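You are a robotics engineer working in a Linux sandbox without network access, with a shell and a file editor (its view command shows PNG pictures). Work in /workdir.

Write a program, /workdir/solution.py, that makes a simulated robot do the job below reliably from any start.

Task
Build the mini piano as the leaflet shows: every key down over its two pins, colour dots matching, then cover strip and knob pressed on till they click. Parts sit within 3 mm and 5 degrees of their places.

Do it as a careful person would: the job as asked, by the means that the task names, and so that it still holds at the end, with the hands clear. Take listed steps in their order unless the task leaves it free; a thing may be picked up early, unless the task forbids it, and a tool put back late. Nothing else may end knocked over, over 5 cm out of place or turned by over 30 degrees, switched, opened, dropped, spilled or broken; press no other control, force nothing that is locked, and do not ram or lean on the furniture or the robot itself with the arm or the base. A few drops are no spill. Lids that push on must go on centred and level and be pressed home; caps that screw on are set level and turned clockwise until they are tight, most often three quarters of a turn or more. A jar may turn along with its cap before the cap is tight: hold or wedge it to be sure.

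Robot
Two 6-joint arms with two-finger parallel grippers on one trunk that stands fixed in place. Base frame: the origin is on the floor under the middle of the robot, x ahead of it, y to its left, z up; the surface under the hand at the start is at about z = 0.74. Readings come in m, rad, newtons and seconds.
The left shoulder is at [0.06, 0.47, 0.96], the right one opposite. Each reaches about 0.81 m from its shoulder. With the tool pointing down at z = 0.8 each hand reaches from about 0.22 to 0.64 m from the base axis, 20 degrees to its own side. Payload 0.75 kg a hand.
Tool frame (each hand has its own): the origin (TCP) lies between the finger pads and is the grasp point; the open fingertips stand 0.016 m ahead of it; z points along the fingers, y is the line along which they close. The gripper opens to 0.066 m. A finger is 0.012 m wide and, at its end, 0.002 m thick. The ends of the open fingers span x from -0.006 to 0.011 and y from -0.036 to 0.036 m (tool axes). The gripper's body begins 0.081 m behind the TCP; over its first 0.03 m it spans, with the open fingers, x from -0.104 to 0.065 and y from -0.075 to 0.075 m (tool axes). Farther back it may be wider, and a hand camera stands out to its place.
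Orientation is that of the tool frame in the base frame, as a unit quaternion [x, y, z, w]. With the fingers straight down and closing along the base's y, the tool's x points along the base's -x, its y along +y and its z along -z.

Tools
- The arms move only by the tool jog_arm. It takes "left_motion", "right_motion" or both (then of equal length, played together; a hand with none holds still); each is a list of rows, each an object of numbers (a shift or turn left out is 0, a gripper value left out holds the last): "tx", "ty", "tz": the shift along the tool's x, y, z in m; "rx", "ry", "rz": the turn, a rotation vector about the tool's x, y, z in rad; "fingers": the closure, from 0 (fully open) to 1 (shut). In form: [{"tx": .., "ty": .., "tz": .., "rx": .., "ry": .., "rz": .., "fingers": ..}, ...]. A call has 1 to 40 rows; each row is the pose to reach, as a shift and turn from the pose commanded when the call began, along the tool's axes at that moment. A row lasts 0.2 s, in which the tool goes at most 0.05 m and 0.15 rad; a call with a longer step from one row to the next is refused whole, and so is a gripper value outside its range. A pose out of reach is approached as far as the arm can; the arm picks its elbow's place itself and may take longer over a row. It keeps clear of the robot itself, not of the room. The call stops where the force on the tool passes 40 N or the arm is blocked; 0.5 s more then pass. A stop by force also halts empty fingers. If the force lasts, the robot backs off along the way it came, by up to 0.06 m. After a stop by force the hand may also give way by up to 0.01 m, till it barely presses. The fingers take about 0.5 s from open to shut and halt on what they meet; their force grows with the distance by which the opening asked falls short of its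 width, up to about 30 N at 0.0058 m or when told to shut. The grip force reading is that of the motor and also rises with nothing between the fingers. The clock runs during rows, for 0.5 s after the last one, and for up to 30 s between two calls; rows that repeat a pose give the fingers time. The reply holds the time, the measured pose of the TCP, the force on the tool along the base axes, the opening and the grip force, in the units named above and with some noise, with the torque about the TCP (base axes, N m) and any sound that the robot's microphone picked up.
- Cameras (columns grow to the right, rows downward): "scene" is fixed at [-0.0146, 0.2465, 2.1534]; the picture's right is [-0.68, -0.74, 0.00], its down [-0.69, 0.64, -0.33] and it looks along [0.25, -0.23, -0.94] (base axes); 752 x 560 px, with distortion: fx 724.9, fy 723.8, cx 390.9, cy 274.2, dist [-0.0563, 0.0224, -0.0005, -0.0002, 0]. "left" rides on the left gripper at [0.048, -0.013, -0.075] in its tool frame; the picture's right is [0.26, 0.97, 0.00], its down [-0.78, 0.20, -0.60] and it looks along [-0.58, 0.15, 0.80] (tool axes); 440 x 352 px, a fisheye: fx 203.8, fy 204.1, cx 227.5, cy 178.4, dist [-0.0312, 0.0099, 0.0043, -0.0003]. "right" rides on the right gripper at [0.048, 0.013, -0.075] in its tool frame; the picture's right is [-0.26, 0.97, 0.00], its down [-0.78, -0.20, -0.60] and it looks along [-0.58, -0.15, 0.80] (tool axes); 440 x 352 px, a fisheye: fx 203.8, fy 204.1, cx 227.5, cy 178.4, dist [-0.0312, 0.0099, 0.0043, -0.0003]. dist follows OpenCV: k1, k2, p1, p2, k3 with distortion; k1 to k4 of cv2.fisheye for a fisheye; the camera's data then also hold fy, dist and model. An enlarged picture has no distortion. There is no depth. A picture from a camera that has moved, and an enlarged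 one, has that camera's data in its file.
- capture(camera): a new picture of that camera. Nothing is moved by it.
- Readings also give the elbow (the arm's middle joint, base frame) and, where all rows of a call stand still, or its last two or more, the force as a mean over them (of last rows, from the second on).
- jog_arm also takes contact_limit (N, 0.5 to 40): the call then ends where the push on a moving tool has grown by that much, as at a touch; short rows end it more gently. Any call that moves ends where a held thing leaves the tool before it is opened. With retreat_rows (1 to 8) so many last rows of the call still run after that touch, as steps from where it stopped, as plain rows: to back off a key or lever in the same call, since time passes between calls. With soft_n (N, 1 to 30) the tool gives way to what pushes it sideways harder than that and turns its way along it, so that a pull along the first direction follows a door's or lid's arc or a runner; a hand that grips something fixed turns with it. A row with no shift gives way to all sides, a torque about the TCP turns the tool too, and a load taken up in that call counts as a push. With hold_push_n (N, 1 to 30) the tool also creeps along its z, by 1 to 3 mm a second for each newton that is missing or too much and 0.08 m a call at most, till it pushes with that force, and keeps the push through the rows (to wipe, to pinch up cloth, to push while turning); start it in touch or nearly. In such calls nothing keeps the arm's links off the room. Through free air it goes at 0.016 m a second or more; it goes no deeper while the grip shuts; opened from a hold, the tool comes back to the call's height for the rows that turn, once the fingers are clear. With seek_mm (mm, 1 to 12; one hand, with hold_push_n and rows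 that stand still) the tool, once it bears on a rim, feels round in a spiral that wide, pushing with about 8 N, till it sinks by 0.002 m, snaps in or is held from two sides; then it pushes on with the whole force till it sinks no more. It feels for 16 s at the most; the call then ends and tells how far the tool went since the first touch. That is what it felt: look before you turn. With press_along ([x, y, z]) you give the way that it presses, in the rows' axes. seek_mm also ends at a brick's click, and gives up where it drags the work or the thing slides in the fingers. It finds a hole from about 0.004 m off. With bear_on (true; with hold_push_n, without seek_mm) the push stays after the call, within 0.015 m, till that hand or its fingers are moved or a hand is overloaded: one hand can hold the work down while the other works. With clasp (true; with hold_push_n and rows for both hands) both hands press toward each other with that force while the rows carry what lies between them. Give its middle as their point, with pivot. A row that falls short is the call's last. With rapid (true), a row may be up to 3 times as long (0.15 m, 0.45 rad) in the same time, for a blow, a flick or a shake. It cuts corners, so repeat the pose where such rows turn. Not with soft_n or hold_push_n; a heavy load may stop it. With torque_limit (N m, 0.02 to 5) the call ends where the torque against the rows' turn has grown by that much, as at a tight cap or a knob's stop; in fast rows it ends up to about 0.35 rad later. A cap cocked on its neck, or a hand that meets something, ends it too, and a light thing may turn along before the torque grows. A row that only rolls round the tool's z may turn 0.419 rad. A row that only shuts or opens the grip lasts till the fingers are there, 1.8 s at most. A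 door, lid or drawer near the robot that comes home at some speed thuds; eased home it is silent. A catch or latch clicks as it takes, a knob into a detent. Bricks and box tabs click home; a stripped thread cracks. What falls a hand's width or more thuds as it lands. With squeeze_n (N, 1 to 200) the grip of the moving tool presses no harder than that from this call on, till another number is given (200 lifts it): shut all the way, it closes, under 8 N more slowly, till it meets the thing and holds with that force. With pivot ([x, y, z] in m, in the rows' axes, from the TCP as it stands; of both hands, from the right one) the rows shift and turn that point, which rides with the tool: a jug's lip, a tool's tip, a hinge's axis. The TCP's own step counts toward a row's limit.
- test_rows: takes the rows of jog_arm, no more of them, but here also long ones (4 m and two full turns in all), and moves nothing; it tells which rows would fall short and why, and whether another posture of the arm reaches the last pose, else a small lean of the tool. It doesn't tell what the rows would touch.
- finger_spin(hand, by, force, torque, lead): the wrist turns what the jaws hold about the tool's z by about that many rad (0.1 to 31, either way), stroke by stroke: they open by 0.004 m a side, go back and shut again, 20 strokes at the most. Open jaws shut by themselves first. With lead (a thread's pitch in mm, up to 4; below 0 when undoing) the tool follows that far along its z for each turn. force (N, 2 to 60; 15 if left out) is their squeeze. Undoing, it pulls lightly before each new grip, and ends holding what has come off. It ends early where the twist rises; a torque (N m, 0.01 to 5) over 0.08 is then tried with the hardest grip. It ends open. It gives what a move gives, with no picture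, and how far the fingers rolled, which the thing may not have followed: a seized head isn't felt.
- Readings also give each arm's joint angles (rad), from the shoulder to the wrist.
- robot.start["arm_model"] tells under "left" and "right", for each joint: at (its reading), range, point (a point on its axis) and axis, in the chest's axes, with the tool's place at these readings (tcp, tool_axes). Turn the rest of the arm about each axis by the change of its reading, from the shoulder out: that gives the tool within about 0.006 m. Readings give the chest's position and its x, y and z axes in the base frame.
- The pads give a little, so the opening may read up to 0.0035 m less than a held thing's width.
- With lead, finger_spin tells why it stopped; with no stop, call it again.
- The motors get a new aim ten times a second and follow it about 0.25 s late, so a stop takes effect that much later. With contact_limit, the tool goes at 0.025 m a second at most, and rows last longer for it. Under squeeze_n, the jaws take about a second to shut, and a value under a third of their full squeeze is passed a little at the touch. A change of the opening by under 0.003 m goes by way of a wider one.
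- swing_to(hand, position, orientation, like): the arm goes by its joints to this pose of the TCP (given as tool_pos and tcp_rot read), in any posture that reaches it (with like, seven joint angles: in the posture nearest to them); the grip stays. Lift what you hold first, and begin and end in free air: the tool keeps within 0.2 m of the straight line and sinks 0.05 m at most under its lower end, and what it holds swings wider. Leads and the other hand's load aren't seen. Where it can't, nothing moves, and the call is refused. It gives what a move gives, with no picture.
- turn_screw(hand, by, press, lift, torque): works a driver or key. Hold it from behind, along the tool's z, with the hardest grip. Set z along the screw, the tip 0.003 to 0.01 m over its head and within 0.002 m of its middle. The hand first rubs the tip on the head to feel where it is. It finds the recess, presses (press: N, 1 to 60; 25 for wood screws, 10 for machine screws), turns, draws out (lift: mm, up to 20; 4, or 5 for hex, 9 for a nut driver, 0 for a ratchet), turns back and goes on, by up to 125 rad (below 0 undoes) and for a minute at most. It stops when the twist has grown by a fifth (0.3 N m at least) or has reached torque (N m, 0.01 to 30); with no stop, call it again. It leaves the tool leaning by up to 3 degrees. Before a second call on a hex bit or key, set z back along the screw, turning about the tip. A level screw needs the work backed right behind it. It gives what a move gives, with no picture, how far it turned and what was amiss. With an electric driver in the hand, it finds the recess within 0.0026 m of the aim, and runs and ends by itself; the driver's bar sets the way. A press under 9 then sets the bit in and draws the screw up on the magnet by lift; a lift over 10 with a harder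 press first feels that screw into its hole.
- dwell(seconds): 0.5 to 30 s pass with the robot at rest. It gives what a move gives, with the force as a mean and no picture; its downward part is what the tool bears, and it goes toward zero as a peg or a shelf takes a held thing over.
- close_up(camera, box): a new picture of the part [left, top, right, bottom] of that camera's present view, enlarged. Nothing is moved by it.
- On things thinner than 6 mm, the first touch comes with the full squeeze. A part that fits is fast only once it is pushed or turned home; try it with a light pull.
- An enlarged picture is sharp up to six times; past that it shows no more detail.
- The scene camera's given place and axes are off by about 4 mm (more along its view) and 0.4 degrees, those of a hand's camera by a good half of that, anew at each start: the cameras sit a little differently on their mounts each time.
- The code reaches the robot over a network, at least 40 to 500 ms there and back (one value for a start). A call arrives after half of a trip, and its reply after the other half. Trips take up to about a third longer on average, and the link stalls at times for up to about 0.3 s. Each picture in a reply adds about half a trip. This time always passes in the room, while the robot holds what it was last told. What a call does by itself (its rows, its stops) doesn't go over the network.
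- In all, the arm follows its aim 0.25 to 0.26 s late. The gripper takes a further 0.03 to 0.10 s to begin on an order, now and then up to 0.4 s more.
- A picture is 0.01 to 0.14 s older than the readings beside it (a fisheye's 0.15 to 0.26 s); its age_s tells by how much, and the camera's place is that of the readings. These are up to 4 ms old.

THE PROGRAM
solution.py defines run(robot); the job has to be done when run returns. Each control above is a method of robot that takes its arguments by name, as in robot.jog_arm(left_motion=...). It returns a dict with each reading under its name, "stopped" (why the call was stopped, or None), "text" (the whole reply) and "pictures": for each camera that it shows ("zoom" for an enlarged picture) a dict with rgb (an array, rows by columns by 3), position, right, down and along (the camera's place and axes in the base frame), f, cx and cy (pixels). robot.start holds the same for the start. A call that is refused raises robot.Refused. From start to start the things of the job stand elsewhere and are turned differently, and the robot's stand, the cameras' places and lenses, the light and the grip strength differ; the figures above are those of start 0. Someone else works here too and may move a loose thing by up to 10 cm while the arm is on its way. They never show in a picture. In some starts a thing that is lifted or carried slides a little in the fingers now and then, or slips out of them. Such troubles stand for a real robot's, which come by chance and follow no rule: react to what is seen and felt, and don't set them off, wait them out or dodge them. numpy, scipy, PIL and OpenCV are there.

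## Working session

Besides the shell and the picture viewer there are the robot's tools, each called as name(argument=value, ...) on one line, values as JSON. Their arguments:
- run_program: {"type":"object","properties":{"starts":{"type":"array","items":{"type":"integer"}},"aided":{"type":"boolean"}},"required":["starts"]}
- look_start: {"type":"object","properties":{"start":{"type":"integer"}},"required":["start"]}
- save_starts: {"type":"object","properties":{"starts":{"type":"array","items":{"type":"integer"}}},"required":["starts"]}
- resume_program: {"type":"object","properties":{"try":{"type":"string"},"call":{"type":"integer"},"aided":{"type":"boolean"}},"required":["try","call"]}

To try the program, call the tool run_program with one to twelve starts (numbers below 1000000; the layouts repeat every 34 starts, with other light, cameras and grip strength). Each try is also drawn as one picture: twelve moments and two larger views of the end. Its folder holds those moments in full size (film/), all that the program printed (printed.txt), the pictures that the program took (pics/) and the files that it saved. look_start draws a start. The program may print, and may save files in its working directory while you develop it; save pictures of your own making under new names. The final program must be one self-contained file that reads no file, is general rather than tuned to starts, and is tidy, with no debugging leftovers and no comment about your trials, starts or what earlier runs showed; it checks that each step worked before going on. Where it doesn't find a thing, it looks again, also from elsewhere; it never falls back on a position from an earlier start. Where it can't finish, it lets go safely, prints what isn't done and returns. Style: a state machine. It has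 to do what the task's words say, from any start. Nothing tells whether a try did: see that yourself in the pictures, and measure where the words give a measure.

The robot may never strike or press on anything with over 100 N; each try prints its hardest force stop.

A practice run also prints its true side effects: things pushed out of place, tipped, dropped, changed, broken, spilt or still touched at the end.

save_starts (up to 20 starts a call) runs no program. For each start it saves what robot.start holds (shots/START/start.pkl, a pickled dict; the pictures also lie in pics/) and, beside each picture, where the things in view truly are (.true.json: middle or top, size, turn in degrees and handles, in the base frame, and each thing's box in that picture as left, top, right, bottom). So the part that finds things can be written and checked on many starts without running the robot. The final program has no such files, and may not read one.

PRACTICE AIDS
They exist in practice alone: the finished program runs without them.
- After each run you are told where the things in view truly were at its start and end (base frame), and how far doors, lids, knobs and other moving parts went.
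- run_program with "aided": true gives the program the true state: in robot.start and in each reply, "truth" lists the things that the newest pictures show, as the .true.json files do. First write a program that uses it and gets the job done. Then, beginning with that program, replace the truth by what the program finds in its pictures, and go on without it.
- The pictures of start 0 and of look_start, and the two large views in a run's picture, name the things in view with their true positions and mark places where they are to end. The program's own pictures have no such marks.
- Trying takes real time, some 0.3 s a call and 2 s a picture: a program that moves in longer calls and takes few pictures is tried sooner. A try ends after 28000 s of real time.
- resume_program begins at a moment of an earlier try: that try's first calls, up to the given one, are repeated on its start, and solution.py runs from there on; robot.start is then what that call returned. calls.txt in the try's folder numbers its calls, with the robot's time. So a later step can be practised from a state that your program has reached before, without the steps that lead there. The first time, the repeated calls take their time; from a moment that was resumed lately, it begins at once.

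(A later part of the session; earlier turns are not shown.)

```bash
cd /workdir; ls; wc -l src/*.py
```

```text
build.py
dev
pics
runs
shots
solution.py
src
src_ctx3
src_ctx5
src_ctx6
src_ctx8
src_run021
src_run023
src_run025
src_run027
start0
tails
tmp
   119 src/10_math.py
    41 src/20_camera.py
   207 src/30_shapes.py
   159 src/35_parts.py
   154 src/40_tracker.py
   110 src/45_finder.py
   250 src/50_arm.py
   120 src/55_bench.py
   197 src/60_planner.py
   190 src/65_survey.py
    41 src/70_moves.py
   504 src/80_builder.py
  2092 total
```

```bash
cd /workdir; cat src/80_builder.py
```

```text
# ---------------------------------------------------------------- the job

PARKING = {'left': (0.3, 0.48, 1.0), 'right': (0.3, -0.48, 1.0)}
ASIDE = (0.3, -0.2, 1.03)
SQUEEZE, FIRM_SQUEEZE = 20, 30
EMPTY_OPENING = 5 * MM
AT_REST = np.array([0.0015, 0.0015, 0.001, 0.005, 0.005, 0.012])
IN_HAND = np.array([0.0006, 0.0004, 0.0004, 0.004, 0.004, 0.005])
SLIDE = np.array([0.012, 0.001, 0.007, 0, 0.32, 0.04])
SEATED = np.array([0.0006, 0.0006, 0.0008, 0.01, 0.008, 0.006])
ASKEW = np.array([0.004, 0.004, 0.011, 0, 0.16, 0.04])
FALLEN = np.array([0.01, 0.01, 0.006, 0.35, 0.35, 0.08])
PIN_PLAY, SEAT_PLAY = 2.2 * MM, np.array([3, 3, 6]) * MM
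LEAST_SHARE = 0.35
FRAME_SLACK = (0.001, 0.001, 0.001, 0.004, 0.004, 0.004)
PART_SLACK = (0.003, 0.003, 0.002, 0.03, 0.03, 0.03)
MOST_TROUBLES, MOST_SURVEYS, MOST_TRIMS = 30, 3, 24


def squared_up(held, grip):
    """How a part will sit once the fingers have shut on it, and by how much it may be turned from that.

    The pads centre it and turn it square, but a slanted grip may also jam as it is.
    """
    axis = grip[:3, 1].round()
    turn_to = lambda tip: np.cross(axis, tip[:3, 1] * np.sign(tip[:3, 1] @ axis))
    tip, slant = inverse(held), turn_to(grip) / 2
    middle = shift(*np.where(axis, grip[:3, 3], tip[:3, 3]))
    return held @ shift(*tip[:3, 3]) @ pose(turn_matrix(turn_to(tip) - slant)) @ inverse(middle), np.abs(slant)


class Builder:
    """The state machine. Each state returns the next one; Trouble leads to `recover`."""

    def __init__(self, robot):
        self.robot, self.bench = robot, Bench()
        self.arms = [Arm(robot, 'right'), Arm(robot, 'left')]
        self.out = self.arms[::-1]
        self.arm = self.plan = self.part = None
        self.taken = self.gripped = self.held = self.part_here = self.frame_here = self.seat = None
        self.mapped, self.fallen = False, []
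        self.troubles = self.vain_surveys = self.failed_to_put = 0

    def run(self):
        state = self.survey
        while state is not None:
            try:
                state = state()
            except (Trouble, self.robot.Refused) as trouble:
                print('Trouble in %s: %s' % (state.__name__, trouble))
                self.troubles += 1
                if state == self.finish:
                    break
                state = self.recover if self.troubles < MOST_TROUBLES else self.finish
        undone = [part.name for part in self.bench.missing()]
        print('Not fitted: %s.' % ', '.join(undone) if undone else 'The piano is built.')

    # ---- helpers

    def park(self, but=None):
        for arm in [arm for arm in self.out if arm is not but]:
            travel(self.bench, arm, hand_down(PARKING[arm.side], np.pi), exact=False, opening=FULL_OPENING)
            self.out.remove(arm)

    def go(self, arm, T, **how):
        """Takes one hand out over the table, with the other parked."""
        self.park(but=arm)
        self.arm, self.out = arm, [arm]
        if self.held is None:
            travel(self.bench, arm, T, opening=FULL_OPENING, **how)
        else:
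            travel(self.bench, arm, T, self.part, self.held, **how)

    def scene_survey(self):
        view = View(self.robot.capture(camera='scene')['pictures']['scene'])
        enlarge = lambda box: View(self.robot.close_up(camera='scene', box=box)['pictures']['zoom'])
        covers = [planes @ view.T for arm in self.arms for planes in arm.link_solids()]
        return Survey(self.bench, view, view.T, covers, enlarge)

    def hand_survey(self, arm, view=None):
        return Survey(self.bench, view or arm.look(), arm.camera(), arm.finger_solids())

    def looks(self):
        """Surveys of the table from one place after another."""
        bench, right = self.bench, self.arms[0]
        self.park()
        yield self.scene_survey()
        self.go(right, hand_down(ASIDE, np.pi), exact=False)
        yield self.scene_survey()
        if bench.frame is None:
            yield self.hand_survey(right)
            return
        points = bench.frame[:3, 3] + grid([-0.15, 0.07], [-0.4, -0.2, 0, 0.2, 0.4], [0])
        points[:, 0] = np.maximum(points[:, 0], BASE_PLATE_X + 0.09)
        seen = cv2.blur(bench.seen.astype(np.float32), (80, 80))[cells(*points.T[:2])]
        for point in points[np.lexsort((points[:, 1], (seen + 0.25).round()))]:
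            arm = self.arms[int(point[1] > bench.frame[1, 3] + 0.1)]
            self.calibrate(arm)
            T, cost = viewpoints(bench, arm, point, 0.28)
            if np.isfinite(cost.min()):
                self.go(arm, T[np.argmin(cost + np.abs(wrap(yaw_of(T) - yaw_of(arm.tip()))) / 4)])
                yield self.hand_survey(arm)

    def calibrate(self, arm):
        """Finds the arm's fingertips and errors from four unlike views of the frame."""
        if arm.calibrated:
            return
        bench, views, fits = self.bench, [], []
        T, cost = viewpoints(bench, arm, apply(bench.frame, FRAME_MIDDLE), 0.21)
        postures = np.nan_to_num(arm.solve(T))
        cost += np.abs(postures[:, 5]) / 4
        for _ in range(7):
            best = cost.argmin()
            self.go(arm, T[best])
            views.append(arm.look())
            guess = inverse(arm.camera()) @ bench.frame
            fit = search(views[-1], bench.piano(), guess, (0, 0, 0, 0.17, 0.17, 0.14), [0.02] * 3 + [0.1] * 3,
                         arm.finger_solids(), inverse(guess)[:3, 3], (8, 5, 3, 2, 2))
            if fit.share > 0.55:
                fits.append((arm.q, fit))
            if len(views) >= 4 and arm.find_fingertips(views) and len(fits) >= 4:
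                break
            cost += 2.5 * np.exp(-(((postures - postures[best])[:, 3:] / (0.6, 0.8, 1.3)) ** 2).sum(1))
        if len(fits) < 2:
            bench.frame = None
            raise Trouble('the %s hand does not see the frame' % arm.side)
        for q, fit in fits:
            arm.calibrate(q, fit, bench.frame, FRAME_SLACK)
        arm.calibrated = True

    def sight(self, view, span):
        """Fits the part at rest, within `span` of where it was last seen."""
        arm, to_camera = self.arm, inverse(self.arm.camera())
        covers = arm.finger_solids() + self.bench.empty_frame.solids_at(to_camera @ self.bench.frame)
        up = self.part_here[2, :3]
        ranges = span * swapped((1, 1, 0.4, 0, 0, 7 * (len(self.part.turns_at(self.part_here)) <= 2)), 2, up)
        spread = swapped(AT_REST, 2, up) + ranges / 2
        return search(view, self.part.shape, to_camera @ self.part_here, ranges, spread, covers)

    def follow_part(self):
        fit = self.sight(self.arm.look(), 0)
        if fit.share < 0.4:
            raise Trouble('the %s is not under the hand' % self.part.name)
        self.part_here = self.arm.camera() @ fit.T

    def follow_load(self, view, play=np.zeros(6)):
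        """Measures how the part sits in the fingers: as when it was gripped, unless it has plainly slid."""
        arm, shape = self.arm, self.part.shape
        if arm.opening < EMPTY_OPENING:
            raise Trouble('the %s is not in the fingers' % self.part.name)
        guess, covers, tip = inverse(arm.mount) @ self.gripped, arm.finger_solids(), inverse(self.gripped)[:3, 3]
        fit = search(view, shape, guess, play, IN_HAND + play / 2, covers, tip)
        slide = swapped(SLIDE, 1, self.gripped[1, :3]) + play
        slid = search(view, shape, guess, slide, IN_HAND + slide / 2.5, covers, tip)
        if slid.share > 0.55 and refutes(view, shape, slid, fit, covers):
            print('The %s has slid in the fingers.' % self.part.name)
            fit, self.gripped = slid, arm.mount @ slid.T
        self.held = arm.mount @ fit.T if fit.share > LEAST_SHARE else self.gripped
        return fit

    def follow_frame(self, view, covers, span=0.0, without=None):
        arm = self.arm
        fit = search(view, self.bench.piano(without), inverse(arm.camera()) @ self.frame_here,
                     (span, span, span / 3, 0, 0, 4 * span), [0.002 + span / 4] * 3 + [0.01 + span] * 3,
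                     arm.finger_solids() + covers)
        if fit.share > 0.45:
            self.frame_here = arm.camera() @ fit.T
        return fit

    def hole_errors(self, seat, span=0.0):
        """Where the held part's holes stand from their places, along the frame's axes."""
        view = self.arm.look()
        load = self.follow_load(view)
        if load.share <= LEAST_SHARE:
            raise Trouble('the %s is not to be seen in the fingers' % self.part.name)
        covers = self.part.shape.solids_at(load.T)
        if all(self.follow_frame(view, covers, wide).share <= 0.45 for wide in (span, span + 0.012)):
            return None
        return apply(inverse(self.frame_here) @ self.arm.tip() @ self.held - seat, self.part.holes)

    def fitted_pose(self, span):
        """The pose in the frame of the part just fitted: on its seat, unless it plainly stands askew."""
        shape, view = self.part.shape, self.arm.look()
        frame = self.follow_frame(view, shape.solids_at(inverse(self.arm.camera()) @ self.frame_here @ self.seat), span)
        covers = self.arm.finger_solids() + self.bench.piano().solids_at(frame.T)
        fit = search(view, shape, frame.T @ self.seat, np.zeros(6), SEATED, covers)
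        askew = search(view, shape, frame.T @ self.seat @ shift(z=0.009), ASKEW, SEATED + ASKEW / 1.5, covers)
        fit = askew if refutes(view, shape, askew, fit, covers) else fit
        return inverse(frame.T) @ fit.T if min(fit.share, frame.share) > 0.4 else None

    def let_go(self):
        arm = self.arm
        arm.set_fingers(min(FULL_OPENING, arm.opening + 6 * MM))
        self.held, self.failed_to_put = None, 0
        arm.move_joints(arm.raised(arm.q, 0.035), pace=0.008, exact=False, free=False)
        arm.move_joints(arm.raised(arm.q, 0.025), opening=FULL_OPENING)

    # ---- states

    def survey(self):
        """Looks until the frame and all loose parts are found."""
        bench = self.bench
        self.fallen = [part for part in bench.unfound() if part.handlings]
        for look in self.looks():
            if bench.frame is not None or look.find_frame():
                if not self.mapped:
                    look.map_surroundings()
                    self.mapped = True
                look.find_parts()
                if not bench.unfound():
                    return self.choose
        bench.false_spots.clear()
        self.vain_surveys += 1
        return self.choose

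    def inspect(self):
        """Takes a close look at a part that was lost: it may lie askew on other things, or have dropped into its seat."""
        bench, part = self.bench, self.fallen.pop()
        middle = apply(part.pose, part.middle)
        arm, T, cost = min(((arm, *viewpoints(bench, arm, middle, 0.17)) for arm in self.arms),
                           key=lambda item: item[2].min())
        if np.isinf(cost.min()):
            return self.choose
        self.calibrate(arm)
        self.go(arm, T[cost.argmin()])
        self.part, self.part_here, self.frame_here = part, part.settled(part.pose), bench.frame
        view, covers = arm.look(), arm.finger_solids()
        if np.linalg.norm(middle - apply(bench.frame, FRAME_MIDDLE)) < 0.16:
            covers += bench.empty_frame.solids_at(self.follow_frame(view, [], 0.012).T)
        to_camera = inverse(arm.camera()) @ self.frame_here @ inverse(bench.frame)
        ray = unit(self.robot.start['pictures']['scene']['position'] - middle)
        ranges, rise = swapped(FALLEN, 2, part.pose[2, :3]), middle[2] - apply(self.part_here, part.middle)[2]
        askew = best_of(search(view, part.shape, to_camera @ shift(*ray * (height - rise)) @ part.pose, ranges,
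                               ranges / 1.5, covers) for height in np.arange(0.006, 0.05, 0.012))
        flat = self.sight(view, 0.016)
        if askew.share > 0.5 and refutes(view, part.shape, askew, flat, covers):
            part.pose = inverse(to_camera) @ askew.T
            off = apply(inverse(bench.frame) @ part.pose - part.seat, part.holes)
            part.placed = not part.clicks and np.all(np.abs(off) < SEAT_PLAY)
        elif flat.share > 0.55 or rise < 5 * MM:
            part.pose = self.part_here
        else:
            part.pose = None
            bench.false_spots.append(middle)
            return self.survey
        return self.choose

    def choose(self):
        """Picks the next part, the arm and the grip."""
        bench = self.bench
        if not bench.missing():
            return self.finish
        self.fallen = [part for part in self.fallen if part.pose is not None]
        if self.fallen and bench.frame is not None:
            return self.inspect
        parts = [part for part in bench.due() if part.pose is not None and part.handlings < MOST_HANDLINGS]
        parts.sort(key=lambda part: part is not self.part)
        self.plan = None
        if parts and bench.frame is not None:
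            self.plan = next_plan(bench, self.arms, parts) or cheapest(clearing_plans(bench, self.arms, parts))
        if self.plan is None:
            for part in bench.due():
                part.pose = None
            self.vain_surveys += bool(parts)
            return self.survey if self.vain_surveys < MOST_SURVEYS else self.finish
        if not self.plan.arm.calibrated:
            self.calibrate(self.plan.arm)
            return self.choose
        self.part = self.plan.part
        self.part.pose = self.plan.source
        self.part.handlings += 1
        print('%s: %s arm, %s' % (self.part.name, self.plan.arm.side, self.plan.way))
        return self.approach

    def approach(self):
        """Hovers over the part and makes sure that it is there."""
        arm, part, bench = self.plan.arm, self.part, self.bench
        self.go(arm, shift(z=HOVER) @ part.pose @ self.plan.grip)
        self.part_here, view = part.pose, arm.look()
        fit = self.sight(view, 0.016)
        if fit.share < 0.55:
            spot, part.pose = apply(part.pose, part.middle), None
            part.distrust(self.plan.grip)
            self.hand_survey(arm, view).find_parts()
            if part.pose is not None:
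                return self.choose
            bench.false_spots.append(spot)
            return self.survey
        seen = level(arm.camera() @ fit.T, shift(*-part.pose[:2, 3], -TABLE_Z) @ part.pose)
        off = twist_between(part.pose @ shift(*part.middle), seen @ shift(*part.middle))
        if np.linalg.norm(off[:3]) > 0.012 or np.linalg.norm(off[3:]) > 0.1:
            part.pose = seen
            return self.choose
        arm.calibrate(arm.q, fit, part.pose, PART_SLACK)
        self.part_here = arm.camera() @ fit.T
        return self.drag if self.plan.way == 'drag' else self.grasp

    def grasp(self):
        """Comes down on the part, grips it and lifts it."""
        arm, part, plan = self.arm, self.part, self.plan
        T = self.part_here @ plan.grip
        arm.move(shift(z=part.top_at(self.part_here) - T[2, 3] + 0.012) @ T, opening=plan.opening)
        self.follow_part()
        for tries in range(6):
            arm.move(self.part_here @ plan.grip, pace=0.006, free=False, insist=True)
            self.follow_part()
            off = (arm.tip() - self.part_here @ plan.grip)[:3, 3]
            if np.hypot(*off[:2]) < (2.8 + 0.2 * tries) * MM and abs(off[2]) < (1.3 + 0.2 * tries) * MM:
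                break
        if not -3 * MM < off[2] < 3.5 * MM:
            raise Trouble('the fingers do not get down round the %s' % part.name)
        held = inverse(arm.tip()) @ self.part_here
        arm.set_fingers(0, squeeze_n=FIRM_SQUEEZE if part.clicks else SQUEEZE)
        if arm.opening < EMPTY_OPENING:
            raise Trouble('the fingers missed the %s' % part.name)
        self.held, slant = squared_up(held, plan.grip)
        self.gripped = self.held
        outward = BASE_PLATE_X + 0.015 - apply(self.part_here, part.corners)[:, 0].min()
        if outward > 0:
            arm.move(shift(z=6 * MM) @ arm.tip(), pace=0.006, exact=False, free=False)
            arm.move(shift(x=outward) @ arm.tip(), pace=0.008, free=False)
        self.taken = arm.q
        arm.move_joints(arm.raised(arm.q, HOVER), pace=0.012)
        self.bench.bare = self.bench.bare_without(part)
        self.follow_load(arm.look(), np.r_[np.array([1, 1.5, 1]) * MM + 0.006 * slant.sum(), slant])
        self.gripped = self.held
        return self.line_up if plan.way == 'seat' else self.set_down

    def drag(self):
        """Slides the part along the table under the fingertips."""
        arm, part, plan = self.arm, self.part, self.plan
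        start = self.part_here @ plan.grip
        arm.move(shift(z=0.012) @ start)
        self.follow_part()
        start, end = self.part_here @ plan.grip, plan.goal @ inverse(part.pose) @ self.part_here @ plan.grip
        arm.move(shift(z=-5 * MM) @ start, pace=0.004, free=False)
        steps = int(np.linalg.norm(end[:3, 3] - start[:3, 3]) / 0.04) + 1
        for step in range(1, steps + 1):
            arm.move(shift(z=-5 * MM) @ nudge(start, twist_between(start, end) * step / steps), pace=0.005, free=False)
        arm.move_joints(arm.raised(arm.q, HOVER), pace=0.012)
        part.pose = plan.goal
        return self.check_spot

    def can_reach(self, goal):
        T = goal @ inverse(self.held)
        return np.all(self.arm.allows(self.arm.solve(np.array([T, shift(z=HOVER) @ T])), 0.3))

    def set_down(self):
        """Puts the held part on a free spot of the table."""
        arm, part, bench = self.arm, self.part, self.bench
        grips = np.array([(inverse(self.held), arm.opening + 8 * MM, 0)], GRIP)
        goal = self.plan.goal
        planned = self.plan.way == 'relay' and not self.failed_to_put
        if not planned or np.isinf(grip_costs(arm, part, goal, grips, bench.heights(part))[0][0]):
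            plan = cheapest(Relay(bench, self.arms, part).plans(arm, grips, arm.tip()[None], 0))
            if plan is None:
                return self.put_back
            goal = plan.goal
        self.go(arm, shift(z=HOVER) @ goal @ inverse(self.held))
        self.follow_load(arm.look())
        arm.move(shift(z=0.012) @ goal @ inverse(self.held), pace=0.015)
        arm.move(shift(z=-2 * MM) @ goal @ inverse(self.held), pace=0.005, free=False)
        part.pose = part.settled(arm.tip() @ self.held)
        self.let_go()
        return self.check_spot

    def put_back(self):
        """Returns the held part to where it was taken."""
        arm = self.arm
        self.go(arm, arm.tip(arm.raised(self.taken, HOVER)))
        arm.move_joints(self.taken, pace=0.006, free=False)
        self.part.pose = self.part.settled(arm.tip() @ self.held)
        self.let_go()
        return self.check_spot

    def check_spot(self):
        """Notes where a part has come to lie."""
        self.part_here = self.part.pose
        fit = self.sight(self.arm.look(), 0.012)
        self.part.pose = self.part.settled(self.arm.camera() @ fit.T) if fit.share > 0.55 else None
        return self.survey if self.part.pose is None else self.choose

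    def line_up(self):
        """Brings the held part over its seat, and finds the frame there."""
        arm, part, bench = self.arm, self.part, self.bench
        seats = [turn for turn in part.seat @ part.turns if self.can_reach(bench.frame @ turn)]
        if not seats:
            return self.set_down
        self.seat = min(seats, key=lambda seat: abs(wrap(yaw_of(bench.frame @ seat) - yaw_of(self.plan.goal))))
        self.frame_here = bench.frame
        self.go(arm, shift(z=HOVER) @ bench.frame @ self.seat @ inverse(self.held))
        if self.hole_errors(self.seat, 0.008) is None:
            return self.find_frame_again
        off = twist_between(bench.frame @ shift(*FRAME_MIDDLE), self.frame_here @ shift(*FRAME_MIDDLE))
        if np.hypot(*off[:2]) > 8 * MM or abs(off[5]) > 0.04:
            bench.frame = level(self.frame_here)
        return self.lower

    def find_frame_again(self):
        """Draws the load back and looks for the frame from above."""
        arm = self.arm
        self.troubles += 1
        arm.move_joints(arm.raised(arm.q, 0.04), exact=False)
        for aside in (0.3, 0.3):
            arm.move_joints(arm.q + (aside * np.sign(arm.shoulder[1, 3]), 0, 0, 0, 0, 0), exact=False)
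            if self.scene_survey().find_frame():
                return self.line_up if self.troubles < MOST_TROUBLES else self.set_down
        return self.set_down

    def lower(self):
        """Lowers the part over its pins, lining it up at each stage; where it catches, it goes back a stage.

        A white key's head is aimed a little away from the neighbour that it may land on.
        """
        arm, part, crowded = self.arm, self.part, self.bench.crowded_side(self.part)
        stage, tries, aim = 0, 0, -0.5 * MM * crowded
        for _ in range(MOST_TRIMS):
            gripped, seat = self.gripped, self.seat @ pose(about(2, -aim / part.length))
            fingertips = apply(inverse(self.held), rectangle(-0.005, 0.005, -part.width / 2, part.width / 2, 0))
            lowest = max(part.stages[-1], part.guard + 1 * MM - fingertips[:, 2].min())
            height = max(part.stages[stage], lowest)
            arm.trim(self.frame_here @ shift(z=height) @ seat @ inverse(self.held), apply(self.held, part.holes),
                     pace=0.005 if stage else 0.012, free=stage == 0, insist=True)
            errors = self.hole_errors(seat)
            if errors is None:
                raise Trouble('the frame is not to be seen under the %s' % part.name)
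            aside, down = np.abs(errors[:, :2]).max(), stage == 0 or errors[:, 2].max() < height + 3 * MM
            lined_up = down and aside < (0.75 + 0.15 * tries) * MM
            on_pins = aside < PIN_PLAY and np.all(errors[:, 2] < part.engaged)
            if stage and (on_pins or lined_up and height < lowest + 2 * MM):
                return self.press if part.clicks else self.release
            if lined_up:
                stage, tries = stage + 1, 0
            elif stage and (aside > PIN_PLAY or tries > 2 * down or self.gripped is not gripped):
                if isinstance(part, WhiteKey) and not down and errors[1, 2] < KEY_HEIGHT + 2 * MM:
                    aim = np.clip(aim - 0.5 * MM * (crowded or np.sign(errors[1, 1])), -1.2 * MM, 1.2 * MM)
                stage, tries = stage - 1, 0
            else:
                tries += 1
        raise Trouble('the %s does not go over its pins' % part.name)

    def press(self):
        """Presses the part on, a little more each time, till it clicks."""
        arm, part = self.arm, self.part
        T = self.frame_here @ self.seat @ inverse(self.held)
        arm.clicked = False
        for depth in (1, 3, 5, 7, 9, 12):
            arm.move(shift(z=-depth * MM) @ T, pace=0.004, free=False)
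            if arm.clicked:
                arm.move(T, pace=0.004, free=False)
                return self.release
        raise Trouble('the %s does not click' % part.name)

    def release(self):
        self.let_go()
        return self.check_seat

    def check_seat(self):
        """Sees whether the part is down on its seat; in doubt, also from the side."""
        arm, part = self.arm, self.part
        part.pose = None
        for aside in (0, 0.16, -0.32):
            if aside:
                arm.move_joints(arm.q + (aside * np.sign(arm.shoulder[1, 3]), 0, 0, 0, 0, 0))
            fitted = self.fitted_pose(0.008 if aside else 0.004)
            if fitted is not None and np.all(np.abs(apply(fitted - self.seat, part.holes)) < SEAT_PLAY):
                part.placed, self.vain_surveys = True, 0
                return self.choose
            if fitted is not None:
                part.pose, self.part_here = self.bench.frame @ fitted, self.frame_here @ fitted
        print('The %s is not down on its seat.' % part.name)
        part.handlings += 1
        if part.pose is None or part.handlings > MOST_HANDLINGS:
            part.pose = None
            return self.survey
        return self.grasp

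    def recover(self):
        """Rises clear, then puts down what is still held, or takes stock anew."""
        arm = self.arm
        if arm is None or arm not in self.out:
            return self.survey
        if self.plan is not None:
            self.plan.part.distrust(self.plan.grip)
        if self.held is not None:
            rise = np.clip(TABLE_Z + 0.12 - arm.tip()[2, 3], 0.01, 0.06)
            arm.move_joints(arm.raised(arm.q, rise), pace=0.01, free=False)
            if arm.opening > EMPTY_OPENING:
                self.failed_to_put += 1
                return self.put_back if self.failed_to_put > 2 else self.set_down
        self.let_go()
        if self.part is not None and not self.part.placed:
            self.part.pose = None
        return self.survey

    def finish(self):
        """Lets go of anything still held, on the table, and takes the hands clear."""
        if self.held is not None:
            self.put_back()
        self.park()


def run(robot):
    Builder(robot).run()
```

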